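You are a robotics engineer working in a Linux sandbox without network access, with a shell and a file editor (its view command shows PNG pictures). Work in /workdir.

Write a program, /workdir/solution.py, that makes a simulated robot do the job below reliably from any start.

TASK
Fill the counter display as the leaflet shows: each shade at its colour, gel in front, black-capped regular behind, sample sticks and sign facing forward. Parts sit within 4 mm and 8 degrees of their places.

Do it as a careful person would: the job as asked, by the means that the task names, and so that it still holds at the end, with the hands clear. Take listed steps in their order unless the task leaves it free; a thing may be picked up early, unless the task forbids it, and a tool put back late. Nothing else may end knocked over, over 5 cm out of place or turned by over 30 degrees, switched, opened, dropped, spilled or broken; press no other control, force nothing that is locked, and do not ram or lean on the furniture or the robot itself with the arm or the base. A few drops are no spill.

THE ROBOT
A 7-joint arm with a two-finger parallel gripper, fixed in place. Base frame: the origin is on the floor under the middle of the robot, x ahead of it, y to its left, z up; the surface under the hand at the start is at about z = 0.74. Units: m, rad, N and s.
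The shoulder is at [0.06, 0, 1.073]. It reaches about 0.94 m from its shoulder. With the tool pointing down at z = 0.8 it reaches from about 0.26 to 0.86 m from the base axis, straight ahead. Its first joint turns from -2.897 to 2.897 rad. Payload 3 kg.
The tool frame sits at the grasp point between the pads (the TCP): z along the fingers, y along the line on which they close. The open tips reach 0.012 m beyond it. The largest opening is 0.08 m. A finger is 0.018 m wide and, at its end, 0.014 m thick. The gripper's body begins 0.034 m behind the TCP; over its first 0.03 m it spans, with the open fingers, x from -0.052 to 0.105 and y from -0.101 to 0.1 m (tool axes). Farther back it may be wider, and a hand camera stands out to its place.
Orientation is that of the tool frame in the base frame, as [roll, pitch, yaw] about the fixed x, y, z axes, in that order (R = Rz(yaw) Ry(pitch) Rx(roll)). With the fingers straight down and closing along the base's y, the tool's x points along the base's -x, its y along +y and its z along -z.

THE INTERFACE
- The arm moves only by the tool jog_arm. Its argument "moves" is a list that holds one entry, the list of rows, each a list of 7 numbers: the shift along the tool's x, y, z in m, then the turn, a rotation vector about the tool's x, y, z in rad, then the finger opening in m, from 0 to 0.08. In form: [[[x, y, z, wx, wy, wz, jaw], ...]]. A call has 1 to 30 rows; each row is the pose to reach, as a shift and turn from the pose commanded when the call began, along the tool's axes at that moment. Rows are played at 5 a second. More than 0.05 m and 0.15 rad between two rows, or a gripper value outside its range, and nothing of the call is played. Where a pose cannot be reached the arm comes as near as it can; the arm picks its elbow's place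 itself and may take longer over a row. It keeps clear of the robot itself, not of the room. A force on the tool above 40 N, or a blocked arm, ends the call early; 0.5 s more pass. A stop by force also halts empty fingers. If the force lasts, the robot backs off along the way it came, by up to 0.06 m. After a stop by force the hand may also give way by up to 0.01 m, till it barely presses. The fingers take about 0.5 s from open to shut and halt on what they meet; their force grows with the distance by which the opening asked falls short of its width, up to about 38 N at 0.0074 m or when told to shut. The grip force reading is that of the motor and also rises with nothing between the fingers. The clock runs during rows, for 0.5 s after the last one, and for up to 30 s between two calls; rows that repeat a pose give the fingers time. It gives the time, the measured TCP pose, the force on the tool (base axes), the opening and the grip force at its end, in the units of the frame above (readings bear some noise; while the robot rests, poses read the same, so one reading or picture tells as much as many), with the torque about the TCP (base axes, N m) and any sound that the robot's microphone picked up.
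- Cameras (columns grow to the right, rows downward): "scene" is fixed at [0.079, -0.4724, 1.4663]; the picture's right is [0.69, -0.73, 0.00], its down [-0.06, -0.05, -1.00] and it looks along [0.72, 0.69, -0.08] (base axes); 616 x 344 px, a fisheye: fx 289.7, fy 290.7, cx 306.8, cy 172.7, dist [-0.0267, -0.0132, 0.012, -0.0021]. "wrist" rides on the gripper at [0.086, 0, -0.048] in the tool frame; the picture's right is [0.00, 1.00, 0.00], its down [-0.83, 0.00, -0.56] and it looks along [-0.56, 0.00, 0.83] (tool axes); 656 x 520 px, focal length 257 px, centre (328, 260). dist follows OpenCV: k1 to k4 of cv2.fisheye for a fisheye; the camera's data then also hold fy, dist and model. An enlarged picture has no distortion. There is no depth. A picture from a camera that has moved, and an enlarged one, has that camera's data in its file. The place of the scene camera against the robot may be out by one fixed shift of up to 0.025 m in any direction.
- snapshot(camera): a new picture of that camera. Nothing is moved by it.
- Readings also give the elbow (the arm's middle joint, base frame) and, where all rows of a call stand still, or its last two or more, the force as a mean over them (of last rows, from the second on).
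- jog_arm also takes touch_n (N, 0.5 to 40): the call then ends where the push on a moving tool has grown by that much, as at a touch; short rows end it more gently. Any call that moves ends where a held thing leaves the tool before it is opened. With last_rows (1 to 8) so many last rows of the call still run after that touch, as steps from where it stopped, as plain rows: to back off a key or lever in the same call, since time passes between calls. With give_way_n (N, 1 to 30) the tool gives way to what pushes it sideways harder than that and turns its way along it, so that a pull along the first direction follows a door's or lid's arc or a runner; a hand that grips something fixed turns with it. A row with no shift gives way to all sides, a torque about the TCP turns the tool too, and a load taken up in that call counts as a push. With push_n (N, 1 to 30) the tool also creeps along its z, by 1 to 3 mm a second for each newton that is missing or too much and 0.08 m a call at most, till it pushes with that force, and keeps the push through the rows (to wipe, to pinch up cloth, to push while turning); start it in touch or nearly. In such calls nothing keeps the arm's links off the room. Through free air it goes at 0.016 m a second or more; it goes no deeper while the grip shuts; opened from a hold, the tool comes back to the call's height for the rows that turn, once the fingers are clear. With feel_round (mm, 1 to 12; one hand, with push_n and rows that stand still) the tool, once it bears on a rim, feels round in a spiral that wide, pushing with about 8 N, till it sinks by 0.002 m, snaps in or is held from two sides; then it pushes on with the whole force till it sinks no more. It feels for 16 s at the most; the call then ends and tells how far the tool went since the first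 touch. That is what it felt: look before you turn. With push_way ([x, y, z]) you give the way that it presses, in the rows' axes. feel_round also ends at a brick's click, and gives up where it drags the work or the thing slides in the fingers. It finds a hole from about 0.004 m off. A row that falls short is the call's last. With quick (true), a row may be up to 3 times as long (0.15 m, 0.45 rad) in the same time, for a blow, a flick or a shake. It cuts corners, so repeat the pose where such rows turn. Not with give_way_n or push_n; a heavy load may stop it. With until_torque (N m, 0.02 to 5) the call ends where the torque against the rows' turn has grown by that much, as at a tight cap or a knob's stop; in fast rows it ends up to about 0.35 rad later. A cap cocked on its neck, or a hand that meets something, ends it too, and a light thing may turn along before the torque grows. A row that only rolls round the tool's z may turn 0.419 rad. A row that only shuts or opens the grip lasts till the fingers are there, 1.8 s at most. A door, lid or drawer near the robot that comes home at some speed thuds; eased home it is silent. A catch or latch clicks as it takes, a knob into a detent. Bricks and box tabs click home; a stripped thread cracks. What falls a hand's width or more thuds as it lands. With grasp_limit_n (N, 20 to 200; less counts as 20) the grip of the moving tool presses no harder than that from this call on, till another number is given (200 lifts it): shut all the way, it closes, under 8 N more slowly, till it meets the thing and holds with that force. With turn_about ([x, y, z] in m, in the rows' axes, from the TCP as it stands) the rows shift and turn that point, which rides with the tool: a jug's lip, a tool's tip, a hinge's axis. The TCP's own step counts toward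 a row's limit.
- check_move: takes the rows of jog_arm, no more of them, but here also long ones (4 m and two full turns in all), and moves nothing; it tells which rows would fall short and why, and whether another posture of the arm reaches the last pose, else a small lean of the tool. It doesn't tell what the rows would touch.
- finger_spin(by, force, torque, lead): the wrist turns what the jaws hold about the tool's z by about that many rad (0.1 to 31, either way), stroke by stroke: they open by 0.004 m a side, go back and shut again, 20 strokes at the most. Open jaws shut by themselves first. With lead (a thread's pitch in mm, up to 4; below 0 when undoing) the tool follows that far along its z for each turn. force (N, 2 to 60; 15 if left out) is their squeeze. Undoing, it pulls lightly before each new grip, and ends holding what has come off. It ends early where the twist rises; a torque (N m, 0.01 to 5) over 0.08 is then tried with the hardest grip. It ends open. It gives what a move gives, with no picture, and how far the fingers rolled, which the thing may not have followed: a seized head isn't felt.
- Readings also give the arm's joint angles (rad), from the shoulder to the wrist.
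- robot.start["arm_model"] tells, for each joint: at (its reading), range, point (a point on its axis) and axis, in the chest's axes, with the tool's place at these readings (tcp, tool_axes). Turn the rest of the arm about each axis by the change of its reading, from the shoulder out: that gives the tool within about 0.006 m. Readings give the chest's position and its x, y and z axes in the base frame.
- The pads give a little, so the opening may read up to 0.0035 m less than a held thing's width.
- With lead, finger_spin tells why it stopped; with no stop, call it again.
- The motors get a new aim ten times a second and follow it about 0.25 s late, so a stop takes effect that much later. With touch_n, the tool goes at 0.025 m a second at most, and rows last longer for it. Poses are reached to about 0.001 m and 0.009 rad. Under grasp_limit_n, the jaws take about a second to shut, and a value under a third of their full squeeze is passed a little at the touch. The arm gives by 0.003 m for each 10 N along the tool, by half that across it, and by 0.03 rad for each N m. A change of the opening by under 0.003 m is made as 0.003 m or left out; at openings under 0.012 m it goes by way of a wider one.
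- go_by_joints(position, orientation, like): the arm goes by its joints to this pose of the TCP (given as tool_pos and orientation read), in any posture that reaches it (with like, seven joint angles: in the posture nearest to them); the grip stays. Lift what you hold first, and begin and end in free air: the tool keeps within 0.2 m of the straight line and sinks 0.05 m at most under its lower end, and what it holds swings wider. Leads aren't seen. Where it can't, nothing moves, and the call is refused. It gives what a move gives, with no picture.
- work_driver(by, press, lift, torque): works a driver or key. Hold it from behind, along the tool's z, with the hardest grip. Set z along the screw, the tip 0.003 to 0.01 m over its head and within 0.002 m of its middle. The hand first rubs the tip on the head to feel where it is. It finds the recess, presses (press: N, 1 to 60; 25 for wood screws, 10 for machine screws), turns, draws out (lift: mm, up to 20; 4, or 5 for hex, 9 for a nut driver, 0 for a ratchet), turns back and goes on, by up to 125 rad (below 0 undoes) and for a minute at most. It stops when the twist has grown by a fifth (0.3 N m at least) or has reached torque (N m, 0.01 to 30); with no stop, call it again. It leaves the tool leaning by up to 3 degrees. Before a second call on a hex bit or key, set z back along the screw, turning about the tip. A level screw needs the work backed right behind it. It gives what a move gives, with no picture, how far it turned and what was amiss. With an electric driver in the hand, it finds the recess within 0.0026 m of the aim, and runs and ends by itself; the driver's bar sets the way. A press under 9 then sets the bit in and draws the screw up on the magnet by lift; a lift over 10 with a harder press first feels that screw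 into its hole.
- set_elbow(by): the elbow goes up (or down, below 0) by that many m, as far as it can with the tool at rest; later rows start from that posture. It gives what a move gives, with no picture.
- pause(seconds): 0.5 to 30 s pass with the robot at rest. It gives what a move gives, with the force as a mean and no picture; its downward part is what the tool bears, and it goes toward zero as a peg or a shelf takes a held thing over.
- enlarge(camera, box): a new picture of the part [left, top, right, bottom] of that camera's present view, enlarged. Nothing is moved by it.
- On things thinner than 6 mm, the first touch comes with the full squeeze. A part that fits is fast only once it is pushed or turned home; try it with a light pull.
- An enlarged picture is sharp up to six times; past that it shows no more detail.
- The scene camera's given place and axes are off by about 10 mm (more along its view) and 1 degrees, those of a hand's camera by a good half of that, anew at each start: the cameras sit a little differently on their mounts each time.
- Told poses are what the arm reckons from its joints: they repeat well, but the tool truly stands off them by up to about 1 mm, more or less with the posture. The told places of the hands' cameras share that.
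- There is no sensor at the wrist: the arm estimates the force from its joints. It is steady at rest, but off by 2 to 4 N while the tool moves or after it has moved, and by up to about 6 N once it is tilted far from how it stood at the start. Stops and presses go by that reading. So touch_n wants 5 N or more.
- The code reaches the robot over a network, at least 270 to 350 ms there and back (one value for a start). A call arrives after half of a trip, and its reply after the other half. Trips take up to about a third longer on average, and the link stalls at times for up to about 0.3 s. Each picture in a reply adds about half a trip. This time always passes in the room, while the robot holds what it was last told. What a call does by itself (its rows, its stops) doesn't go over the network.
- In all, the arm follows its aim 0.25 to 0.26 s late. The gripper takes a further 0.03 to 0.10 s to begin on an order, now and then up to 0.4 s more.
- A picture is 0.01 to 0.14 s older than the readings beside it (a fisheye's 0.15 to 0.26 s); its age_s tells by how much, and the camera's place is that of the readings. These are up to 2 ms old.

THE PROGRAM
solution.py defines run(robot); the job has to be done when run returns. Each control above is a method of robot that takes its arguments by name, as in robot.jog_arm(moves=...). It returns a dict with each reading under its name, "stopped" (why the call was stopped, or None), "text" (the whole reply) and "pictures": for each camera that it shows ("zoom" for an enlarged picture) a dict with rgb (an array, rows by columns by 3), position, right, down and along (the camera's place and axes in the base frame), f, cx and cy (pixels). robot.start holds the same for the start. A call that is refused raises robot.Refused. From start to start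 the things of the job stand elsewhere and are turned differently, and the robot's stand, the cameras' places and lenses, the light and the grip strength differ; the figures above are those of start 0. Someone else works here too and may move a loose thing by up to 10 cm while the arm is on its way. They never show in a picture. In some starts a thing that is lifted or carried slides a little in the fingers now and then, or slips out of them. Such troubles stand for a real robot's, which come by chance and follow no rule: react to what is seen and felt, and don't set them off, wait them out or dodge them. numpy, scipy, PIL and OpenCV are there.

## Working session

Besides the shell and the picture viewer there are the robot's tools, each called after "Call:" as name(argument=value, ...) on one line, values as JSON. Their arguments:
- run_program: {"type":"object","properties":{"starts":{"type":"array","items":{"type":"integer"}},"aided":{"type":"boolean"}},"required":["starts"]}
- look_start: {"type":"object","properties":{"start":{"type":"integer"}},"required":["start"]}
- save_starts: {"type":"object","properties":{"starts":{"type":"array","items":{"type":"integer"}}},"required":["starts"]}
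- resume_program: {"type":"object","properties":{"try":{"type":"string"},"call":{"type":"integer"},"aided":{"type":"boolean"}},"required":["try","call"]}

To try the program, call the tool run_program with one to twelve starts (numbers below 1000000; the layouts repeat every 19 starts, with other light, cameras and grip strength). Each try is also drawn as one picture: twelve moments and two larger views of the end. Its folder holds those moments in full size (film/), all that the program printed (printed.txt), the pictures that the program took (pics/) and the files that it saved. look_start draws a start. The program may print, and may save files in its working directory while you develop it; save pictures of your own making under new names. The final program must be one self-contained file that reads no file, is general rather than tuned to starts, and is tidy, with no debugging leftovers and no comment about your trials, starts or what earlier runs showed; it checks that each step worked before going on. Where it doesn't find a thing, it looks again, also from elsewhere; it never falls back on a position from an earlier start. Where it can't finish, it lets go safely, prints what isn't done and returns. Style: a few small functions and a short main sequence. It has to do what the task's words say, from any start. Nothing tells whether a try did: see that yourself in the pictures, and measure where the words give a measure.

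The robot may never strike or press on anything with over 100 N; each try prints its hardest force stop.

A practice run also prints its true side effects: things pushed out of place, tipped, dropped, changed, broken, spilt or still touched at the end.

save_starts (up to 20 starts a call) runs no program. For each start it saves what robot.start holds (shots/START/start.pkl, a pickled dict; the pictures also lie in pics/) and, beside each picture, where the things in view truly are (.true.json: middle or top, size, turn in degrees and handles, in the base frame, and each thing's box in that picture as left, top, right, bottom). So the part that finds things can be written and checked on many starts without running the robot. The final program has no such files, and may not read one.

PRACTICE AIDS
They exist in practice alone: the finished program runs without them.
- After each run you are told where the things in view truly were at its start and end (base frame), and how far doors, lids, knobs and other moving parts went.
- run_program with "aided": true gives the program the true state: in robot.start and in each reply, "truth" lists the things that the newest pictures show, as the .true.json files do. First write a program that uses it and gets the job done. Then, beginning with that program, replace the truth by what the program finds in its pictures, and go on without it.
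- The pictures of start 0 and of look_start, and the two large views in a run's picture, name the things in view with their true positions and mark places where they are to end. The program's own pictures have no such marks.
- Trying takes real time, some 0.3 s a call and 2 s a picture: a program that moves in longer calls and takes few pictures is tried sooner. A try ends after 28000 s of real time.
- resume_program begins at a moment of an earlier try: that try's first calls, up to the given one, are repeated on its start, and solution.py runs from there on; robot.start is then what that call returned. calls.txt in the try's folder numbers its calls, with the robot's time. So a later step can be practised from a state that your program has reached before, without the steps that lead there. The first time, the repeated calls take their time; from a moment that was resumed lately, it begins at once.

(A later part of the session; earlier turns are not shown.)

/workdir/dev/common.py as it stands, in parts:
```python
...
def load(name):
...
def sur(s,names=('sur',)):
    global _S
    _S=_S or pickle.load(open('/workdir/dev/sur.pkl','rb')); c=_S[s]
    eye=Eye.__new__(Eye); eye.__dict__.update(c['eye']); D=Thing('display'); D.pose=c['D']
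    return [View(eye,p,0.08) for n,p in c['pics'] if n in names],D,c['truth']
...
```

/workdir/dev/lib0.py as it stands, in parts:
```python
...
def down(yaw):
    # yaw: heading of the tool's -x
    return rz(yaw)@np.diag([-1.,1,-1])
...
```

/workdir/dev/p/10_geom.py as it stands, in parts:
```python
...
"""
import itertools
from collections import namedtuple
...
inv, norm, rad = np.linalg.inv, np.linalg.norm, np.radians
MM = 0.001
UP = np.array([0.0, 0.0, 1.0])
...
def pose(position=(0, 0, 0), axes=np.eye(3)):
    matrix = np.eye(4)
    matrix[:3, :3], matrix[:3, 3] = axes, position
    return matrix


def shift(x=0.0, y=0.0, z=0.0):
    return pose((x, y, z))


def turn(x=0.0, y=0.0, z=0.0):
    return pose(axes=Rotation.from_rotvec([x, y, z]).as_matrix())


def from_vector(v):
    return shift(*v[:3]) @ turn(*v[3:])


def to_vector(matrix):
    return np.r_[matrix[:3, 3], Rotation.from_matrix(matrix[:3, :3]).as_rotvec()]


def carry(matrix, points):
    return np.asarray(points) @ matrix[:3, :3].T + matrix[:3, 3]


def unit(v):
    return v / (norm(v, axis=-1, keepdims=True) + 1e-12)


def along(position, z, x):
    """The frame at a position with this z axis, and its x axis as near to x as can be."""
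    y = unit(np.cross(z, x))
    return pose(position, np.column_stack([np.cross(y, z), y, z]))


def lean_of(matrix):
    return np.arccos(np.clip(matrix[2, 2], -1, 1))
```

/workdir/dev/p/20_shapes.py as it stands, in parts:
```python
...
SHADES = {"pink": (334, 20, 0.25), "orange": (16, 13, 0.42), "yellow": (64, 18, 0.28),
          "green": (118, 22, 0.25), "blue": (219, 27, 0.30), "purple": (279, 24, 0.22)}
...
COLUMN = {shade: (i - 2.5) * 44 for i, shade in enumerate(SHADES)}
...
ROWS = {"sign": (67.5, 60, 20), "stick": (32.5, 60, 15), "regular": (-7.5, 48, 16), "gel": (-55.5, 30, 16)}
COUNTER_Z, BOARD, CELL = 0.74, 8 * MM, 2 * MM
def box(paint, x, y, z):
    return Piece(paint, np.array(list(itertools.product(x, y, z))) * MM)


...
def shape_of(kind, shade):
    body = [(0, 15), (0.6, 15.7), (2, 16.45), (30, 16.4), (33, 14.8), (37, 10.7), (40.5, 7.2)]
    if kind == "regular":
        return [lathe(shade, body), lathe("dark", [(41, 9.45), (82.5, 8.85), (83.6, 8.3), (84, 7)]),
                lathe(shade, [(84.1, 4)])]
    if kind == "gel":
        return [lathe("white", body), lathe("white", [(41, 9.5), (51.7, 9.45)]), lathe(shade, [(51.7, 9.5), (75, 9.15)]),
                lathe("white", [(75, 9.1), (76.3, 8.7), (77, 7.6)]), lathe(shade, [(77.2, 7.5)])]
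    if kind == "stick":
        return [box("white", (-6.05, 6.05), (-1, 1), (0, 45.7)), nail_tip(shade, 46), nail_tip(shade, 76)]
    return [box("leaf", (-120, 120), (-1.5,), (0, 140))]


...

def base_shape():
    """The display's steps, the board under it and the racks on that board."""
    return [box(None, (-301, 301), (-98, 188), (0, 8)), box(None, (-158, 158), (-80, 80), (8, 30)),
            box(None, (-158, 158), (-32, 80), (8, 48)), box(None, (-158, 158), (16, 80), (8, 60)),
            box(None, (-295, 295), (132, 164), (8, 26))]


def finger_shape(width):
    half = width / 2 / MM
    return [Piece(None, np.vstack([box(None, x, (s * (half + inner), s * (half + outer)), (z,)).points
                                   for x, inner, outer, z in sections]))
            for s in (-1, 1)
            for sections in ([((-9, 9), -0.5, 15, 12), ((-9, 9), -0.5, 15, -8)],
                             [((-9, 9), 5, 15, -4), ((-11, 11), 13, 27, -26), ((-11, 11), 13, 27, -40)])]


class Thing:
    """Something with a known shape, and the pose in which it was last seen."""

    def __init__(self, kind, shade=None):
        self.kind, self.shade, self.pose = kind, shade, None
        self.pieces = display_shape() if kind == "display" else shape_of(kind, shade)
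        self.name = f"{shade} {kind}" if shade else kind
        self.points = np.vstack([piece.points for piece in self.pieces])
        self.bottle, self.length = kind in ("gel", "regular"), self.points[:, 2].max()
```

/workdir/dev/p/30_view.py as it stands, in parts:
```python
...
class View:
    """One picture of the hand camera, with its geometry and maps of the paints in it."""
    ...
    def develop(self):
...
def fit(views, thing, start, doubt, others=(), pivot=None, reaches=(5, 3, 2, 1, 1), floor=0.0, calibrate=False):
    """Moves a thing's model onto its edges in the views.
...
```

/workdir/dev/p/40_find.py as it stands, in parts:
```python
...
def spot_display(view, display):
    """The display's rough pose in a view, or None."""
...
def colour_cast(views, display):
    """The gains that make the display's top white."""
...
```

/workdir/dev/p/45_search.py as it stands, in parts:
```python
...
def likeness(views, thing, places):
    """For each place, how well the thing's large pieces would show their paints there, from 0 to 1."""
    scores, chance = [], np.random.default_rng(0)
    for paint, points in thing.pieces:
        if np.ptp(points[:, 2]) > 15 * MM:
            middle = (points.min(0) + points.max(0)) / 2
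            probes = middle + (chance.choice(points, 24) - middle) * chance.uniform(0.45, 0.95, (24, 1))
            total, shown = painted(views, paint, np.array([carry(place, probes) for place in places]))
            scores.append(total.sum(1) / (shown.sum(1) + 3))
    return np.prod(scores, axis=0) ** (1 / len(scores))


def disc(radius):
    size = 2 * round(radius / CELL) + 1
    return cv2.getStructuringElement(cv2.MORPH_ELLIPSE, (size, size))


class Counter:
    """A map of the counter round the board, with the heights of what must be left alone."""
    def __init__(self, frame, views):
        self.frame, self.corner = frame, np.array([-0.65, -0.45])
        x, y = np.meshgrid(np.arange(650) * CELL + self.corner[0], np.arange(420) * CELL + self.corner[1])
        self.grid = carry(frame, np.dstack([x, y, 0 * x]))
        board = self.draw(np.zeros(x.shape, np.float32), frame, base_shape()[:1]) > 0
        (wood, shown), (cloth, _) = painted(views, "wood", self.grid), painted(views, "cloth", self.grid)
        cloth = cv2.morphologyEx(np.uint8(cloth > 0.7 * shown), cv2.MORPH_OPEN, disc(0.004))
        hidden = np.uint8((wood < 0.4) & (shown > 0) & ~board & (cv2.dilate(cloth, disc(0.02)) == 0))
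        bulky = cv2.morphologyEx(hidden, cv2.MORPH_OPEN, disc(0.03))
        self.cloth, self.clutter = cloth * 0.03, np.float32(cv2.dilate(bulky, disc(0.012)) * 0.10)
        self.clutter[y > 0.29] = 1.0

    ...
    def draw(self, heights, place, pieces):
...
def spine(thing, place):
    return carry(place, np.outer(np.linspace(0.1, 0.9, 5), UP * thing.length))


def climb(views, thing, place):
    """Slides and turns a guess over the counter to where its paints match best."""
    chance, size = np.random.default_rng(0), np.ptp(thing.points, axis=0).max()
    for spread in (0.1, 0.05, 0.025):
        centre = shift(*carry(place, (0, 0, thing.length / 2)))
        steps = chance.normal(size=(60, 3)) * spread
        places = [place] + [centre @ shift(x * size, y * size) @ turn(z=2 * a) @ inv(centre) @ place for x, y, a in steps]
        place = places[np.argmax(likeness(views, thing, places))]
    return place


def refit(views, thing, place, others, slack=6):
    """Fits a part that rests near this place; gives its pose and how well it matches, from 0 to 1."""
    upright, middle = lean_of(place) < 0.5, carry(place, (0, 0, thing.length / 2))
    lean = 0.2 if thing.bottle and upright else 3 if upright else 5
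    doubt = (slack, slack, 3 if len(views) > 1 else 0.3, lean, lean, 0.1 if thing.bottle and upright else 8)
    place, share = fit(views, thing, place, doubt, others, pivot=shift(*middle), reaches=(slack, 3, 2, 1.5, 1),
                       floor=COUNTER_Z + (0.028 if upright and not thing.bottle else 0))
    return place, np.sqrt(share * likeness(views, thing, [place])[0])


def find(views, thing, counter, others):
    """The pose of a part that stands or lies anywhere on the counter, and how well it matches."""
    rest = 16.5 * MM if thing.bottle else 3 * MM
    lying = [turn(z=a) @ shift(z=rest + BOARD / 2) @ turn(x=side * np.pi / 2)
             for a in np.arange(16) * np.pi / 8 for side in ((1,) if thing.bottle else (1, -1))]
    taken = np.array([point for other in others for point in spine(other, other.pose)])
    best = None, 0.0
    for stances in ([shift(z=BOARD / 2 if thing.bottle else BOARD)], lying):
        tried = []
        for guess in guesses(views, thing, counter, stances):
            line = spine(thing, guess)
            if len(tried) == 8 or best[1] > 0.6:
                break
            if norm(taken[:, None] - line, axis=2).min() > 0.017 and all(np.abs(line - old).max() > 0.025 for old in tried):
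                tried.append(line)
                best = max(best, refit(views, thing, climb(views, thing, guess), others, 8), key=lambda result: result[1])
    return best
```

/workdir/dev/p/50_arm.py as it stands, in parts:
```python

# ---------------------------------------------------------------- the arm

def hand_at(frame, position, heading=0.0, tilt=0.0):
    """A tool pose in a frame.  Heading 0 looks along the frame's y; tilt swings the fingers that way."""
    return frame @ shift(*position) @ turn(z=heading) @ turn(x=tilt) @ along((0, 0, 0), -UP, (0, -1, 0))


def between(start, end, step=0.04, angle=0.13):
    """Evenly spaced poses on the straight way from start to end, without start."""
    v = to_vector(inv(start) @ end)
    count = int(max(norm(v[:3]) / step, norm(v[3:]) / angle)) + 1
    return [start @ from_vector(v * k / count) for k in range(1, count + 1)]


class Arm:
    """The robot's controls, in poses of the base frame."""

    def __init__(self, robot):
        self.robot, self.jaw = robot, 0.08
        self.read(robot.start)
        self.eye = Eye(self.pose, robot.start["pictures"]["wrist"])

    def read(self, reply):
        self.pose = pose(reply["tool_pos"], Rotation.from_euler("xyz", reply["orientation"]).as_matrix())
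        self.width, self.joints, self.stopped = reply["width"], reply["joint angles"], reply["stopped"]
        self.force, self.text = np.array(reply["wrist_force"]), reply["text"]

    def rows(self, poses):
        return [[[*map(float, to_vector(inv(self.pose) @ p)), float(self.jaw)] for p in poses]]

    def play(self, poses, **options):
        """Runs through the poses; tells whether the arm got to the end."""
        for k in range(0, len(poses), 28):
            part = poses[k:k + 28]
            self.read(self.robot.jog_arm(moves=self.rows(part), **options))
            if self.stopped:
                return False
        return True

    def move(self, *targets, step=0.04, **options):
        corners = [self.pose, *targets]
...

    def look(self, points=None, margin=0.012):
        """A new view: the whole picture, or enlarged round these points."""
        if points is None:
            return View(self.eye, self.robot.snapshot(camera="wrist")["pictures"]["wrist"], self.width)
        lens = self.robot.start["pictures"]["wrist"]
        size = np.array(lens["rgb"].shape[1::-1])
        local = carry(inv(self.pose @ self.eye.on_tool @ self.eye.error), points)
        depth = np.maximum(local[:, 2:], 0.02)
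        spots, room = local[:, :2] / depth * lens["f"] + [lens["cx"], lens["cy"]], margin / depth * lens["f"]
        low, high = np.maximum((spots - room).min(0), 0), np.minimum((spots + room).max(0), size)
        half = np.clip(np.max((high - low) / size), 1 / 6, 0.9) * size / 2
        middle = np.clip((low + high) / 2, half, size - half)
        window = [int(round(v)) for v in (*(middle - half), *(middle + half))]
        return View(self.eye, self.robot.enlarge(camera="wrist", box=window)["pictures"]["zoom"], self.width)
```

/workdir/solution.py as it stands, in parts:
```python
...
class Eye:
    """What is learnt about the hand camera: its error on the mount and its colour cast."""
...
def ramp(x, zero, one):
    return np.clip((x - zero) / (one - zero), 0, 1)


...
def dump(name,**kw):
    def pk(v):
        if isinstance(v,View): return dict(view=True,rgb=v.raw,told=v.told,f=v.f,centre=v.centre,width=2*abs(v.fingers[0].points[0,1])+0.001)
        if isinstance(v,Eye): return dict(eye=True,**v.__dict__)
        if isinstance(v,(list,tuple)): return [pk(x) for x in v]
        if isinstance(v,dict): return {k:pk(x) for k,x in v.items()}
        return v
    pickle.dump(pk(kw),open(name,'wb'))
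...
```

```bash
cd /workdir; cat > dev/build.sh <<'E'
#!/bin/bash
# build.sh dev|final [extra files appended after the parts]; lines with "#D " are dev-only
cd /workdir; mode=$1; shift
if [ $mode = dev ]; then cat dev/p/*.py dev/x_log.py "$@" | sed 's/#D //' > solution.py
else cat dev/p/*.py | grep -v '#D ' > solution.py; fi
python3 -c "import ast;ast.parse(open('solution.py').read())"; wc -l solution.py
E
cat > dev/x_log.py <<'E'


import pickle, time
np.set_printoptions(precision=2,suppress=True,linewidth=200)
LOG=open('log.txt','w'); KEPT=[]; CALLS=[0,None]
def mmdeg(T): v=to_vector(T); return np.r_[v[:3]*1000,np.degrees(v[3:])]
def note(*a): print(f'[{CALLS[0]}]',*[f'{x:.2f}' if isinstance(x,(float,np.floating)) else x for x in a],file=LOG,flush=True)
def keep(tag,views,things,**kw):
    import zlib
    V=[dict(png=cv2.imencode('.png',v.raw)[1],told=v.told,f=v.f,centre=v.centre,width=2*abs(v.fingers[0].points[0,1])+0.001) for v in views]
    with open('kept.pkl','ab') as f: pickle.dump(dict(tag=tag,call=CALLS[0],views=V,eye=dict(views[0].eye.__dict__),things=[(t.kind,t.shade,t.pose) for t in things],truth=CALLS[1],**kw),f)
class Counted:
    def __init__(s,r): s.r=r; s.start=r.start; s.Refused=r.Refused
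    def __getattr__(s,n):
        def f(**k):
            CALLS[0]+=1; r=getattr(s.r,n)(**k)
            if r.get('truth'): CALLS[1]=r['truth']
            if n!='check_move' and (r.get('stopped') or 'ound' in r['text']): note('  !',n,r.get('stopped'),[l for l in r['text'].splitlines() if 'ound' in l])
            return r
        return f
_run=run
def run(robot):
    t=time.process_time(); _run(Counted(robot)); note('end cpu',time.process_time()-t)
E
python3 - <<'E'
s=open('dev/p/20_shapes.py').read()
s=s.replace('''    return [box("leaf", (-120, 120), (-1.5,), (0, 140))]
''','''    return [box("leaf", (-120, 120), (-1.5,), (0, 140)), box("white", (-120, 120), (-1.5, 1.5), (140,)),
            *(box("white", (x,), (-1.5, 1.5), (0, 140)) for x in (-120, 120))]
''')
s=s.replace('''class Thing:''','''def crust(x, y, z, pitch=7):
    """Points all over the faces of a box."""
    points = box(None, *(np.linspace(a, b, int(abs(b - a) / pitch) + 2) for a, b in (x, y, z))).points
    return points[np.any((points == points.min(0)) | (points == points.max(0)), axis=1)]


# The gripper's body, the block on its back, the camera and its stalk, and the wrist.
HAND = np.vstack([crust((-21, 21), (-101, 101), (-34, -60)), crust((-30, 30), (-101, 101), (-60, -100), 10),
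                  crust((-52, -28), (-13, 13), (-50, -96)), crust((72, 115), (-17, 17), (-44, -88)),
                  crust((30, 72), (-10, 10), (-62, -96)), crust((-44, 44), (-44, 44), (-105, -250), 15)])


def hand_points(width):
    fingers = [(x, side * (width / 2 / MM + y), z) for side in (-1, 1) for x in (-9, -3, 3, 9) for z in range(12, -31, -6)
               for y in np.linspace(0, min(18 - z / 3, 27), 4)]
    return np.vstack([np.array(fingers) * MM, HAND])


class Thing:''')
s=s.replace('''        self.kind, self.shade, self.pose = kind, shade, None
''','''        self.kind, self.shade, self.pose, self.seated = kind, shade, None, False
''')
open('dev/p/20_shapes.py','w').write(s)
s=open('dev/p/45_search.py').read()
s=s.replace('''        if np.ptp(points[:, 2]) > 15 * MM:''','''        if np.ptp(points[:, 2]) > 15 * MM and np.ptp(points[:, 0]) > 0:''')
open('dev/p/45_search.py','w').write(s)
s=open('dev/p/50_arm.py').read()
look=s[s.index('    def look('):]
open('dev/p/50_arm.py','w').write('''

# ---------------------------------------------------------------- the arm

class Trouble(Exception):
    """A step did not go as planned."""


def hand_at(frame, position, heading=0.0, tilt=0.0):
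    """A tool pose in a frame.  Heading 0 looks along the frame's y; tilt swings the fingers that way."""
    return frame @ shift(*position) @ turn(z=heading) @ turn(x=tilt) @ along((0, 0, 0), -UP, (0, -1, 0))


def raised(place, by):
    return shift(z=by) @ place


def wrist_range(angle):
    return (angle + rad(135)) % (2 * np.pi) - rad(135)


def heading_of(tool):
    """The hand's heading, counted so that going from one to another keeps the wrist in its range."""
    radial = np.arctan2(tool[1, 3], tool[0, 3])
    return radial + wrist_range(np.arctan2(-tool[0, 1], tool[1, 1]) - radial)


def path(corners, step=0.04, angle=0.12, rest=0):
    """Evenly spaced poses from corner to corner, without the first; each corner is held for some rows."""
    poses = []
    for start, end in zip(corners, corners[1:]):
        spin, way = heading_of(end) - heading_of(start), end[:3, 3] - start[:3, 3]
        swing = to_vector(inv(start) @ turn(z=-spin) @ end)[3:]
        count = int(max(norm(way) / step, (abs(spin) + norm(swing)) / angle)) + 1
        poses += [pose(start[:3, 3] + way * s, (turn(z=spin * s) @ start @ turn(*swing * s))[:3, :3])
                  for s in np.arange(1, count + 1) / count] + [end] * rest
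    return poses


class Arm:
    """The robot's controls, in poses of the base frame."""

    def __init__(self, robot):
        self.robot, self.jaw = robot, 0.08
        self.read(robot.start)
        self.aim, self.eye = self.pose, Eye(self.pose, robot.start["pictures"]["wrist"])
        self.shoulder = np.add(robot.start["chest position"], robot.start["arm_model"]["point"][0])

    def read(self, reply):
        self.pose = pose(reply["tool_pos"], Rotation.from_euler("xyz", reply["orientation"]).as_matrix())
        self.width, self.force, self.stopped = reply["width"], np.array(reply["wrist_force"]), reply["stopped"]
        #D self.joints = np.array(reply["joint angles"])

    def rows(self, poses):
        return [[[*map(float, to_vector(inv(self.aim) @ p)), float(self.jaw)] for p in poses]]

    def move(self, *targets, step=0.04, rest=1, pressing=False, **options):
        """Goes through the poses; tells whether nothing stopped it."""
        poses = path([self.aim, *targets], step, rest=rest)
        for k in range(0, len(poses), 30):
            part = poses[k:k + 30]
            self.read(self.robot.jog_arm(moves=self.rows(part), **options))
            off = to_vector(inv(part[-1]) @ self.pose)
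            # The servo's steady offset is taken into the aim, but only half of its scatter.
            trust = 1 if self.stopped else 0 if pressing else 1 if norm(off[:3]) > 1.5 * MM else 0.5
            self.aim = part[-1] @ from_vector(off * trust)
            if self.stopped:
                return False
        return True

    def go(self, *targets, **options):
        if not self.move(*targets, **options):
            raise Trouble(f"the arm was stopped ({self.stopped})")

    def grip(self, jaw, **options):
        self.jaw = float(np.clip(jaw, 0, 0.08))
        self.read(self.robot.jog_arm(moves=self.rows([self.aim] * 3), **options))

    def reaches(self, *targets):
        poses = path([self.aim, *targets], 0.3, 0.9)[:30]
        return "would fall short" not in self.robot.check_move(moves=self.rows(poses))["text"]

    def wrist(self, tool):
        """Where the forearm meets the wrist, and the forearm's way from there with the elbow up."""
        flange = carry(tool, (0, 0, -0.207))
        centre = flange + 0.088 * along(flange, tool[:3, 2], self.shoulder - flange)[:3, 0]
        line, length = along(centre, unit(self.shoulder - centre), UP), norm(self.shoulder - centre)
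        bend = np.arccos(np.clip((0.0476 + length ** 2) / (0.7856 * length), -1, 1)) + 0.2
        return line @ turn(y=bend)

    def points(self, tool, hand):
        """The hand's points at this pose, and points under the wrist and forearm."""
        belly = carry(self.wrist(tool), BELLY) - 0.06 * UP
        return np.vstack([carry(tool, hand), belly])

    def strain(self, tool):
        """How awkward a pose is: near full stretch, near the end of the wrist's turn, or bent back."""
        wrist = self.wrist(tool)
        stretch, inward = norm(wrist[:3, 3] - self.shoulder), carry(inv(tool), wrist[:3, 3])
        twists = wrist_range(np.array([np.arctan2(inward[1], inward[0]),
                                       heading_of(tool) - np.arctan2(tool[1, 3], tool[0, 3])]))
        twist = np.abs(twists - rad(45)).max()
        bent = np.arctan2(wrist[:3, 2] @ carry(tool, inward * [1, 1, 0]) - wrist[:3, 2] @ tool[:3, 3],
                          -0.088 * wrist[:3, 2] @ tool[:3, 2])
        if stretch > 0.716 or twist > rad(158):
            return np.inf
        return 2 * ramp(stretch, 0.68, 0.716) ** 2 + ramp(twist, rad(125), rad(158)) + 2 * ramp(bent, 0.25, -0.6)

'''+look)
s=open('dev/p/20_shapes.py').read()
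s=s.replace('''

def hand_points''','''BELLY = box(None, (0,), range(-100, 101, 20), range(-40, 201, 20)).points


def hand_points''')
open('dev/p/20_shapes.py','w').write(s)
E
cat > dev/p/60_plan.py <<'E'


# ---------------------------------------------------------------- choosing grasps and ways

Grasp = namedtuple("Grasp", "tool width cost")  # the tool's pose in the part's frame
Plan = namedtuple("Plan", "grasp goal cost")
GAP_TO_TAKE, GAP_TO_LEAVE = 12 * MM, 5 * MM


class Relief:
    """The heights of all that stands on the counter."""

    def __init__(self, counter, things):
        self.counter, self.grown = counter, {}
        self.heights = counter.draw(counter.clutter.copy(), counter.frame, board_shape())
        for thing in things:
            counter.draw(self.heights, thing.pose, steps_shape() if thing.kind == "display" else thing.pieces)

    def lifts(self, points, margins):
        """For each margin, how far the points must rise to clear everything by that much."""
        cells, z = self.counter.cells(points)
        columns, rows = np.rint(cells).astype(int).T
        for margin in margins:
            if margin not in self.grown:
                grown = cv2.dilate(self.heights, disc(margin))
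                self.grown[margin] = grown + np.where(grown > 0.01, margin, 1.5 * MM)
            yield np.max(self.grown[margin][rows, columns] - z)

    def crowding(self, points):
        """A cost that grows as the points near something, or reach into the cloth."""
        tight = [lift > 0 for lift in self.lifts(points, (2 * MM, 4 * MM, 8 * MM, 14 * MM))]
        cells, z = self.counter.cells(points)
        columns, rows = np.rint(cells).astype(int).T
        return np.inf if tight[0] else np.dot(tight[1:], (1, 0.5, 0.25)) + 0.05 * np.sum(self.counter.cloth[rows, columns] > z)


def upright(thing):
    return lean_of(thing.pose) < 0.5


def standing_grasps(thing):
    if thing.kind == "sign":
        # Near one end, so that the camera looks down that edge at the foot's corner.
        return [Grasp(hand_at(np.eye(4), (side * 0.06, 0, 0.126), side * np.pi / 2, rad(tilt)), 3 * MM, abs(tilt) / 30)
                for side in (-1, 1) for tilt in (0, 10, 20, -10)]
    if thing.kind == "stick":
        return [Grasp(hand_at(np.eye(4), (0, 0, 0.089), 0, rad(tilt)), 12 * MM, abs(tilt - 20) / 30) for tilt in range(10, 56, 5)]
    return [Grasp(hand_at(np.eye(4), (0, 0, thing.length - 0.013), rad(heading), rad(tilt)), 19 * MM, abs(tilt - 8) / 40)
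            for heading in range(0, 360, 15) for tilt in range(-32, 49, 8)]


def lying_grasps(thing, to_stand):
    """Grasps across a lying part: slanting over its top end to stand it up, or any that shifts it."""
    level = inv(thing.pose) @ along(thing.pose[:3, 3], thing.pose[:3, 2], np.cross(thing.pose[:3, 2], UP))
    top = (thing.length - 0.015, 19 * MM if thing.bottle else 12 * MM)
    if to_stand:
        choices = itertools.product([top], (0,), (40, 45, 50), (0,), (0,))
    else:
        choices = itertools.product([top, (0.015, 33 * MM if thing.bottle else 12 * MM)], (0, 1), range(45, 136, 15),
                                    range(-24, 25, 8) if thing.bottle else (0,), (0, -15, 15, -30, 30) if thing.bottle else (0,))
    return [Grasp(hand_at(level @ shift(0, -up * MM, at) @ turn(y=rad(skew)), (0, 0, 0), rad(roll), rad(slant))
                  @ turn(z=flip * np.pi), width, up / 10 + abs(roll) / 24 + abs(skew) / 12 + abs(slant - 90) / 90 * (not to_stand))
            for (at, width), flip, slant, roll, skew in choices for up in (0, 3, 6, 9)]


def best_plans(arm, relief, thing, grasps, goals):
    """Pairs of a grasp and a goal that suit the arm and leave room at both ends, the best first."""
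    def cost(tool, opening):
        strain = arm.strain(tool)
        return strain + relief.crowding(arm.points(tool, hand_points(opening))) if strain < np.inf else strain

    takes = [(grasp.cost + cost(thing.pose @ grasp.tool, grasp.width + GAP_TO_TAKE), grasp) for grasp in grasps]
    plans = []
    for take, grasp in sorted(takes, key=lambda pair: pair[0])[:30]:
        if take < min([np.inf] + [plan.cost + 0.5 for plan in plans]):
            plans += [Plan(grasp, goal, take + extra + cost(goal @ grasp.tool, grasp.width + GAP_TO_LEAVE))
                      for goal, extra in goals(grasp)]
    return sorted((plan for plan in plans if plan.cost < np.inf), key=lambda plan: plan.cost)


def route(arm, relief, start, end, hand, margin):
    """The corners of the lowest clear way: up, across (maybe round by the front) and down."""
    level = max(start[2, 3], end[2, 3])
    first, last = raised(start, level - start[2, 3]), raised(end, level - end[2, 3])
    frame, ways = relief.counter.frame, []
    for front in (None, 0.0, -0.15):
        corners = [first, last]
        if front is not None:
            corners[1:1] = [shift(*frame[:3, 1] * min(front - carry(inv(frame), p[:3, 3])[1], 0)) @ p for p in corners]
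        points = np.vstack([arm.points(p, hand) for p in [first] + path(corners, 0.015)])
        lift = max(*relief.lifts(points, [margin]), 0)
        ways.append((lift + 0.02 * (front is not None), [raised(p, lift) for p in corners] + [end]))
    return min(ways, key=lambda way: way[0])[1]
E
python3 - <<'E'
s=open('/workdir/dev/p/20_shapes.py').read()
i=s.index('def base_shape');j=s.index('def finger_shape')
s=s[:i]+'''def steps_shape():
    return [box(None, (-158, 158), (front, 80), (8, top)) for front, top in ((-80, 30), (-32, 48), (16, 60))]


def board_shape():
    """The board under the display, and the racks on it."""
    return [box(None, (-301, 301), (-98, 188), (0, 8)), box(None, (-295, 295), (132, 164), (8, 26))]


'''+s[j:]
s=s.replace('def hand_points(width):','@functools.lru_cache\ndef hand_points(width):')
open('/workdir/dev/p/20_shapes.py','w').write(s)
s=open('/workdir/dev/p/10_geom.py').read()
s=s.replace('import itertools','import functools\nimport itertools')
open('/workdir/dev/p/10_geom.py','w').write(s)
s=open('/workdir/dev/p/45_search.py').read()
s=s.replace('base_shape()[:1]','board_shape()[:1]')
open('/workdir/dev/p/45_search.py','w').write(s)
E
```

```text
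(no output)
```

```bash
cd /workdir; python3 - <<'E'
s=open('dev/p/50_arm.py').read()
i=s.index('        wrist = self.wrist(tool)\n        stretch');j=s.index('        if stretch > 0.716')
s=s[:i]+'''        wrist = self.wrist(tool)
        stretch, local = norm(wrist[:3, 3] - self.shoulder), inv(tool) @ wrist
        twists = np.array([np.arctan2(local[1, 3], local[0, 3]), heading_of(tool) - np.arctan2(tool[1, 3], tool[0, 3])])
        twist = np.abs(wrist_range(twists) - rad(45)).max()
        bent = np.arctan2(local[:2, 2] @ unit(local[:2, 3]), -local[2, 2])
'''+s[j:]
open('dev/p/50_arm.py','w').write(s)
s=open('dev/p/45_search.py').read()
s=s.replace('''    """Fits a part that rests near this place; gives its pose and how well it matches, from 0 to 1."""''','''    """Fits a part that rests near this place; gives its pose and the share of its outline that was seen."""''')
s=s.replace('''    place, share = fit(views, thing, place, doubt, others, pivot=shift(*middle), reaches=(slack, 3, 2, 1.5, 1),
                       floor=COUNTER_Z + (0.028 if upright and not thing.bottle else 0))
    return place, np.sqrt(share * likeness(views, thing, [place])[0])
''','''    return fit(views, thing, place, doubt, others, pivot=shift(*middle), reaches=(slack, 3, 2, 1.5, 1),
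               floor=COUNTER_Z + (0.028 if upright and not thing.bottle else 0))
''')
s=s.replace('''                best = max(best, refit(views, thing, climb(views, thing, guess), others, 8), key=lambda result: result[1])
''','''                place, share = refit(views, thing, climb(views, thing, guess), others, 8)
                best = max(best, (place, np.sqrt(share * likeness(views, thing, [place])[0])), key=lambda pair: pair[1])
''')
open('dev/p/45_search.py','w').write(s)
E
cat > dev/p/70_job.py <<'E'


# ---------------------------------------------------------------- the job

class Job:
    """The arm, and what is known of the counter and the parts."""

    def __init__(self, robot):
        self.arm, self.display, self.counter = Arm(robot), Thing("display"), None
        self.parts = [Thing("sign")] + [Thing(kind, shade) for kind in ("stick", "regular", "gel") for shade in SHADES]
        self.held, self.grip = None, None  # the part in the fingers, and its pose in the tool's frame

    def others(self, *leave_out):
        return [thing for thing in [self.display] + self.parts if thing.pose is not None and thing not in leave_out]

    def rim(self, part):
        """The part's pose with its foot at the mouth of its hole."""
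        y, z, _ = ROWS[part.kind]
        return self.display.pose @ shift(COLUMN.get(part.shade, 0) * MM, y * MM, z * MM)

    def seat(self, part):
        return raised(self.rim(part), -ROWS[part.kind][2] * MM)

    # Looking

    def find_display(self):
        arm = self.arm
        view, azimuth = View(arm.eye, arm.robot.start["pictures"]["wrist"], arm.width), np.arctan2(*arm.pose[1::-1, 3])
        for swing in (0, -0.5, 0.5, -1, 1, -1.5, 1.5, None):
            self.display.pose = spot_display(view, self.display)
            if self.display.pose is not None or swing is None:
                return self.display.pose is not None
            arm.go(hand_at(turn(z=azimuth + swing - np.pi / 2), (0, 0.44, COUNTER_Z + 0.34)))
            view = arm.look()

    def calibrate(self):
        """Learns the camera's true place on the hand, and its colour cast, from the display."""
        arm, display, views = self.arm, self.display, []
        for stop in [((0, -0.02, 0.24), 0, 0), ((0.03, 0, 0.21), 1.4, 0), ((-0.03, 0, 0.21), -1.4, 0),
                     ((0, -0.04, 0.19), 0, 0.55)]:
            arm.go(hand_at(display.pose, *stop), rest=3)
            views.append(arm.look(carry(display.pose, display.points)))
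        arm.eye.gain = colour_cast(views, display)
        for view in views:
            view.develop()
        display.pose, share = fit(views, display, display.pose, (10, 10, 6, 0.3, 0.3, 2), reaches=(8, 6, 4, 3, 2, 1, 1),
                                  calibrate=True)
        #D note('display', mmdeg(display.pose), share, 'eye', mmdeg(arm.eye.error)); keep('cal', views, [display])
        return share > 0.7

    def survey(self):
        """Looks over the whole counter and finds every part that is not yet in the display."""
        frame, views = self.counter.frame if self.counter else self.display.pose, []
        self.arm.jaw = 0.08
        for stop in [((0, -0.08, 0.3), 0, 0.2), ((-0.22, -0.13, 0.27), 0, 0), ((-0.29, 0.02, 0.27), 0.2, 0),
                     ((0.22, -0.13, 0.27), 0, 0), ((0.27, -0.02, 0.27), -0.4, 0.1)]:
            self.travel(hand_at(frame, *stop))
            views.append(self.arm.look())
        self.counter = Counter(frame, views)
        for part in self.parts:
            if not part.seated:
                place, match = find(views, part, self.counter, self.others(part))
                part.pose = place if match > 0.45 else None
                #D note('  found', part.name, match, None if place is None else mmdeg(inv(frame) @ place))
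        #D keep('survey', views, self.others())

    def look_again(self, part):
        """Fits a resting part in a close view; tells how far it is from where it was thought to be."""
        view = self.arm.look(carry(part.pose, part.points))
        place, share = refit([view], part, part.pose, self.others(part))
        moved = np.abs(spine(part, place) - spine(part, part.pose)).max()
        #D note('  look', part.name, share, mmdeg(inv(part.pose) @ place)); part.pose = place; keep('look', [view], [part])
        part.pose = place if share > 0.35 else None
        if part.pose is None:
            raise Trouble(f"the {part.name} is not where it was")
        return moved

    def measure_held(self):
        """Fits the display and the held part in one view."""
        part, display = self.held, self.display
        part.pose = self.arm.pose @ self.grip
        near = carry(part.pose, part.points)
        view = self.arm.look(np.vstack([near, carry(self.rim(part), [(-0.06, -0.03, 0), (0.06, -0.03, 0)])]))
        part.pose, share = fit([view], part, view.tool @ self.grip, (3, 0.5, 3, 0.4, 4, 0.4), pivot=view.tool)
        place, seen = fit([view], display, display.pose, (1.5, 1.5, 0.7, 0.2, 0.2, 0.4), self.others(display), reaches=(3, 2, 1, 1))
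        #D note('  held', part.name, share, mmdeg(inv(view.tool) @ part.pose @ inv(self.grip)), 'display', seen, mmdeg(inv(display.pose) @ place))
        display.pose, self.grip = place, inv(view.tool) @ part.pose
        #D keep('held', [view], [part, display])

    # Moving

    def travel(self, target):
        corners = [target]
        if self.counter:
            hand = hand_points(round(max(self.arm.width, self.arm.jaw), 3))
            if self.held:
                hand = np.vstack([hand, carry(self.grip, crust(*zip(self.held.points.min(0) / MM, self.held.points.max(0) / MM)))])
            relief = Relief(self.counter, self.others(self.held))
            corners = route(self.arm, relief, self.arm.aim, target, hand, 0.012 if self.held else 0.016)
        self.arm.go(*corners, step=0.03 if self.held else 0.04, rest=2)

    def choose(self, part, grasps, goals):
        """The best plan that the arm can follow, or None."""
        plans = best_plans(self.arm, Relief(self.counter, self.others(part)), part, grasps, goals)
        for plan in plans[:12]:
            take, leave = part.pose @ plan.grasp.tool, plan.goal @ plan.grasp.tool
            #D note(' plan', part.name, len(plans), plan.cost, 'take', mmdeg(inv(self.counter.frame) @ take @ inv(hand_at(np.eye(4), (0, 0, 0)))), 'leave', mmdeg(inv(self.counter.frame) @ leave @ inv(hand_at(np.eye(4), (0, 0, 0)))))
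            if self.arm.reaches(raised(take, 0.06), take, raised(take, 0.06), raised(leave, 0.07), leave):
                return plan
        return None

    def take(self, part, grasp):
        arm = self.arm
        self.travel(raised(part.pose @ grasp.tool, 0.05))
        if self.look_again(part) > 6 * MM:
            raise Trouble(f"the {part.name} has shifted")
        tool, arm.jaw = part.pose @ grasp.tool, grasp.width + GAP_TO_TAKE
        arm.go(raised(tool, 0.045), rest=3)
        arm.go(tool, step=0.005, touch_n=9)
        arm.grip(0)
        #D note('  grip', arm.width * 1000, arm.force, mmdeg(inv(tool) @ arm.pose), arm.joints)
        self.held, self.grip = part, inv(arm.pose) @ part.pose
        if abs(arm.width - grasp.width + 1.5 * MM) > min(4 * MM, 0.8 * grasp.width):
            raise Trouble(f"the fingers missed the {part.name}")
        self.grip = inv(grasp.tool)

    def release(self):
        part = self.held
        part.pose, self.held = self.arm.pose @ self.grip, None
        self.arm.grip(max(self.arm.width + GAP_TO_LEAVE + 1.5 * MM, 0.014))

    def bring(self, place, **options):
        """Moves the held part to a pose; gives how high above it the foot ends."""
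        self.arm.move(place @ inv(self.grip), **options)
        return (self.arm.pose @ self.grip - place)[2, 3]

    def insert(self, goal):
        """Tries the held part's foot on its hole till it goes in, then lowers it to the bottom."""
        part, arm = self.held, self.arm
        spin, depth = pose(axes=(inv(self.seat(part)) @ goal)[:3, :3]), ROWS[part.kind][2] * MM
        lead = np.eye(4)
        if part.kind == "sign":
            corner = -0.12 * np.sign(self.grip[0, 0])
            lead = shift(corner * 0.985) @ turn(y=np.sign(corner) * rad(3)) @ shift(-corner)
        hover = 0.04 if part.kind == "stick" else 0.014
        self.travel(raised(self.rim(part) @ spin, hover) @ inv(self.grip))
        for k, (x, y) in enumerate(TRIES):
            if k % 3 == 0:
                self.bring(raised(self.rim(part) @ spin, hover), rest=3)
                self.measure_held()
            mouth = self.rim(part) @ shift(x * MM, y * MM) @ spin
            self.bring(raised(mouth @ lead, 4 * MM), step=0.01, rest=2)
            #D f0 = arm.force; e0 = mmdeg(inv(mouth @ lead) @ arm.pose @ self.grip)
            short = self.bring(raised(mouth @ lead, -3 * MM), step=MM, rest=2, pressing=True)
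            #D note('  try', (x, y), 'hover', e0, 'end', mmdeg(inv(mouth @ lead) @ arm.pose @ self.grip), 'short', short * 1000, 'df', arm.force - f0)
            if short < 1.3 * MM:
                break
            self.bring(raised(mouth @ lead, 6 * MM), step=0.005)
        else:
            raise Trouble(f"the {part.name} does not go in")
        if part.kind == "sign":
            self.bring(raised(mouth, -4 * MM), step=MM, angle=0.004, touch_n=12)
            #D note('  level', mmdeg(inv(mouth) @ arm.pose @ self.grip), arm.force - f0)
        short = self.bring(raised(mouth, -depth - 25 * MM), step=MM, touch_n=7)
        #D note('  bottom', mmdeg(inv(mouth) @ arm.pose @ self.grip), arm.force - f0)
        self.release()
        part.seated = True

    def fill(self, part):
        yaws = np.arange(24) * np.pi / 12 if part.bottle else [0]

        def seats(grasp):
            goals = [self.seat(part) @ turn(z=yaw) for yaw in yaws]
            return [(goal, part.bottle * (1 + (goal @ grasp.tool)[:3, 0] @ self.display.pose[:3, 1])) for goal in goals]

        plan = self.choose(part, standing_grasps(part), seats) if part.pose is not None and upright(part) else None
        if plan:
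            self.take(part, plan.grasp)
            self.insert(plan.goal)
        #D else: note('NO PLAN', part.name)


TRIES = [(0, 0), (0, 0.35), (0, -0.35), (0, 0), (0.4, 0.6), (-0.4, -0.6), (0, 0), (-0.4, 0.9), (0.4, -0.9)]


def run(robot):
    job = Job(robot)
    if job.find_display() and job.calibrate():
        job.survey()
        for part in job.parts:
            try:
                job.fill(part)
            except Trouble as trouble:
                print(trouble)
                #D note('TROUBLE', trouble)
                if job.held:
                    return
        job.travel(hand_at(job.display.pose, (0, -0.15, 0.25), 0, 0.3))
        #D keep('end', [job.arm.look()], job.others())
E
sed -i 's/def move(self, \*targets, step=0.04, rest=1, pressing=False, \*\*options)/def move(self, *targets, step=0.04, angle=0.12, rest=1, pressing=False, **options)/; s/poses = path(\[self.aim, \*targets\], step, rest=rest)/poses = path([self.aim, *targets], step, angle, rest)/' dev/p/50_arm.py
dev/build.sh dev
cat > dev/t9.py <<'E'
exec(open('/workdir/dev/common.py').read())
# offline planning check
class R: pass
def note(*a): print(*a)
for s in map(int,sys.argv[1:]):
    V,D,T=sur(s); st=pickle.load(open(f'shots/{s}/start.pkl','rb')); r=R(); r.start=st
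    J=Job(r); J.display=D; J.counter=C=Counter(D.pose,V)
    for t in J.parts[1:]:
        p,q=find(V,t,C,J.others(t)); t.pose=p if q>.45 else None
    J.parts[0].pose=D.pose@shift(0,.152,.008)
    J.arm.reaches=lambda *a:True
    print('==',s)
    for t in J.parts:
        t0=time.time()
        def show(part,grasp): 
            T=inv(D.pose)@part.pose@grasp.tool; print(part.name,f'{time.time()-t0:.1f}s',np.rint(mmdeg(T@inv(hand_at(np.eye(4),(0,0,0))))),end=' ')
        J.take=show; J.insert=lambda g:print(end='| ')
        ch=J.choose
        def choose(*a):
            p=ch(*a); print(None if p is None else round(p.cost,1),end=' '); return p
        J.choose=choose; J.fill(t); J.choose=ch
        t.pose=J.seat(t)
    print()
E
python3 dev/t9.py 14 9
```

```text
935 solution.py
== 14
0.5 sign 0.0s [-60. 152. 134.  -0.   0. -90.] | 3.9 pink stick 0.0s [228. 144.  95.  36.   2.   6.] | 2.7 orange stick 0.0s [-228.  143.   97.   16.    0.    1.] | 5.0 yellow stick 0.0s [271. 143.  96.  46.   1.   2.] | 0.9 green stick 0.0s [-185.  143.   97.   16.    1.    6.] | 0.8 blue stick 0.0s [-271.  144.   96.   20.   -3.  -17.] | 1.7 purple stick 0.0s [185. 142.  96.  26.  -2. -10.] | 0.3 pink regular 0.4s [-205.   66.   79.    7.   -5.  -67.] | None None 2.4 blue regular 0.4s [204.  67.  77.  23.   8.  40.] | 0.8 purple regular 0.5s [ 237. -179.   72.   14.    9.   62.] | 0.0 pink gel 0.5s [193. -92.  72.   7.   4.  63.] | None None None 1.0 purple gel 0.5s [-209.  -33.   73.    7.   -4.  -62.] | 
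== 9
0.0 sign 0.0s [ 60. 152. 134.   0.   0.  90.] | 2.5 pink stick 0.0s [228. 142.  98.  26.   1.   4.] | 2.8 orange stick 0.0s [-228.  145.   95.   10.   -1.  -19.] | 0.9 yellow stick 0.0s [271. 145.  96.  15.   1.   7.] | 0.9 green stick 0.0s [-184.  145.   95.   15.    2.   15.] | 0.9 blue stick 0.0s [-271.  145.   96.   15.   -0.   -2.] | 1.1 purple stick 0.0s [185. 142.  98.  11.   0.   1.] | 0.5 pink regular 0.5s [-204.   67.   77.   -0.    0.  -59.] | None None None 2.4 blue regular 0.5s [205.  67.  79.  19.  19.  88.] | 0.8 purple regular 0.5s [235. -76.  80.  15.   6.  46.] | 0.1 pink gel 0.5s [ 207. -212.   66.    7.    5.   70.] | None None 2.7 blue gel 0.4s [-205.    0.   72.   22.  -11.  -49.] | 
```

```bash
cd /workdir; python3 - <<'E'
s=open('dev/p/60_plan.py').read()
s=s.replace('(2 * MM, 4 * MM, 8 * MM, 14 * MM)','(0, 2 * MM, 4 * MM, 8 * MM, 14 * MM)').replace('(1, 0.5, 0.25))','(1.5, 0.8, 0.4, 0.2))')
s=s.replace('thing.length - 0.013), rad(heading)','thing.length - 0.010), rad(heading)')
s=s.replace('GAP_TO_TAKE, GAP_TO_LEAVE = 12 * MM, 5 * MM','GAP_TO_TAKE, GAP_TO_LEAVE = 12 * MM, 4 * MM')
open('dev/p/60_plan.py','w').write(s)
s=open('dev/p/45_search.py').read()
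s=s.replace('''        steps = chance.normal(size=(60, 3)) * spread
''','''        steps = chance.normal(size=(60, 3)) * spread * (1, 1, lean_of(place) > 0.5 or size > 0.2)
''')
s=s.replace('''    lean = 0.2 if thing.bottle and upright else 3 if upright else 5
    doubt = (slack, slack, 3 if len(views) > 1 else 0.3, lean, lean, 0.1 if thing.bottle and upright else 8)
''','''    lean, yaw = {"sign": (2, 4), "stick": (2, 0.3)}.get(thing.kind, (0.2, 0.1)) if upright else (5, 8)
    doubt = (slack, slack, 3 if len(views) > 1 else 0.3, lean, lean, yaw)
''')
open('dev/p/45_search.py','w').write(s)
E
python3 dev/t9.py 14 9; dev/build.sh dev
```

```text
== 14
0.5 sign 0.0s [-60. 152. 134.  -0.   0. -90.] | 3.3 pink stick 0.0s [228. 144.  96.  30.  -0.   0.] | 2.4 orange stick 0.0s [-228.  143.   97.   25.    0.   -0.] | 4.2 yellow stick 0.0s [271. 144.  96.  46.   0.  -0.] | 0.8 green stick 0.0s [-185.  143.   97.   15.    0.   -0.] | 0.8 blue stick 0.0s [-271.  143.   97.   15.   -0.    0.] | 2.4 purple stick 0.0s [185. 143.  96.  26.  -0.   0.] | 0.0 pink regular 0.3s [-205.   67.   82.    7.   -5.  -75.] | 2.9 orange regular 0.5s [-268.    2.   82.    8.    0.   -0.] | 2.9 yellow regular 0.5s [ 317. -144.   76.    8.   -0.    0.] | 2.1 blue regular 0.4s [205.  66.  81.  23.   9.  44.] | 0.7 purple regular 0.5s [ 237. -179.   75.   15.    8.   60.] | 0.0 pink gel 0.5s [193. -92.  75.   7.   5.  75.] | 2.9 orange gel 0.5s [367. -65.  70.   8.   0.  -0.] | 2.9 yellow gel 0.5s [-211.  -95.   76.    8.    0.    0.] | 2.9 green gel 0.5s [-283.   69.   75.    8.    0.   -0.] | 0.9 purple gel 0.5s [-209.  -33.   76.    8.   -3.  -45.] | 
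== 9
0.0 sign 0.0s [ 60. 152. 134.   0.   0.  90.] | 1.9 pink stick 0.0s [228. 142.  98.  10.  -0.   0.] | 2.2 orange stick 0.0s [-228.  144.   96.   16.   -0.    0.] | 0.8 yellow stick 0.0s [271. 146.  96.  15.   0.  -0.] | 0.8 green stick 0.0s [-184.  144.   96.   15.    0.   -0.] | 0.8 blue stick 0.0s [-271.  144.   96.   15.   -0.    0.] | 0.9 purple stick 0.0s [185. 142.  98.  11.  -0.   0.] | 0.0 pink regular 0.3s [-204.   67.   80.    8.   -3.  -45.] | 2.9 orange regular 0.5s [-287.    2.   81.    8.    0.   -0.] | 2.9 yellow regular 0.5s [ 349. -115.   74.    7.   -5.  -75.] | 2.9 green regular 0.5s [333.  69.  76.   8.  -0.   0.] | 2.1 blue regular 0.5s [205.  67.  82.  19.  19.  89.] | 0.7 purple regular 0.5s [235. -76.  83.  15.   8.  60.] | 0.1 pink gel 0.5s [ 207. -212.   69.    7.    5.   75.] | 3.0 orange gel 0.5s [268.   3.  74.   7.   5.  75.] | 2.9 yellow gel 0.5s [-205.  -65.   74.    7.   -4.  -60.] | 1.8 blue gel 0.5s [-205.    0.   75.   14.   -8.  -60.] | 
935 solution.py
```

Call:
run_program(starts=[15], aided=true)

```text
start 15: the program ran to its end; ended at 649 s after 278 calls; force stops 0; side effects: none; picture: runs/009_start15/film.png
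truly, at the start (base frame, m): stepped counter display middle [0.625, -0.14, 0.774], turned -90.0 degrees; pink gel tester middle [0.413, -0.331, 0.779], turned 111.0 degrees; pink regular tester middle [0.69, 0.065, 0.79], turned -90.0 degrees; pink sample stick middle [0.767, -0.368, 0.798], turned -90.0 degrees; orange gel tester middle [0.638, -0.485, 0.779], turned -174.0 degrees; orange regular tester middle [0.625, 0.128, 0.79], turned -56.0 degrees; orange sample stick middle [0.767, 0.088, 0.798], turned -90.0 degrees; yellow gel tester middle [0.56, 0.065, 0.787], turned -124.0 degrees; yellow regular tester middle [0.441, -0.437, 0.782], turned 147.0 degrees; yellow sample stick middle [0.767, -0.411, 0.798], turned -90.0 degrees; green gel tester middle [0.69, 0.128, 0.787], turned -124.0 degrees; green regular tester middle [0.69, -0.408, 0.79], turned -107.0 degrees; green sample stick middle [0.767, 0.045, 0.798], turned -90.0 degrees; blue gel tester middle [0.625, 0.065, 0.787], turned -107.0 degrees; blue regular tester middle [0.69, -0.345, 0.79], turned -73.0 degrees; blue sample stick middle [0.767, 0.131, 0.798], turned -90.0 degrees
truly, at the end (base frame, m): stepped counter display middle [0.625, -0.14, 0.774], turned -90.0 degrees; pink gel tester middle [0.57, -0.03, 0.797], turned 35.0 degrees; pink regular tester middle [0.617, -0.03, 0.818], turned -180.0 degrees; pink sample stick middle [0.658, -0.029, 0.834], turned -90.0 degrees; orange gel tester middle [0.57, -0.074, 0.797], turned -173.0 degrees; orange regular tester middle [0.618, -0.074, 0.818], turned -115.0 degrees; orange sample stick middle [0.658, -0.073, 0.834], turned -90.0 degrees; yellow gel tester middle [0.569, -0.118, 0.797], turned -64.0 degrees; yellow regular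 tester middle [0.617, -0.118, 0.818], turned 161.0 degrees; yellow sample stick middle [0.658, -0.118, 0.834], turned -90.0 degrees; green gel tester middle [0.57, -0.162, 0.797], turned 176.0 degrees; green regular tester middle [0.69, -0.408, 0.79], turned -107.0 degrees; green sample stick middle [0.658, -0.161, 0.834], turned -90.0 degrees; blue gel tester middle [0.57, -0.206, 0.797], turned -46.0 degrees; blue regular tester middle [0.63, -0.205, 0.82], turned -115.0 degrees; blue sample stick middle [0.659, -0.206, 0.834], turned -90.0 degrees
the sign is not where it was
the purple gel is not where it was
```

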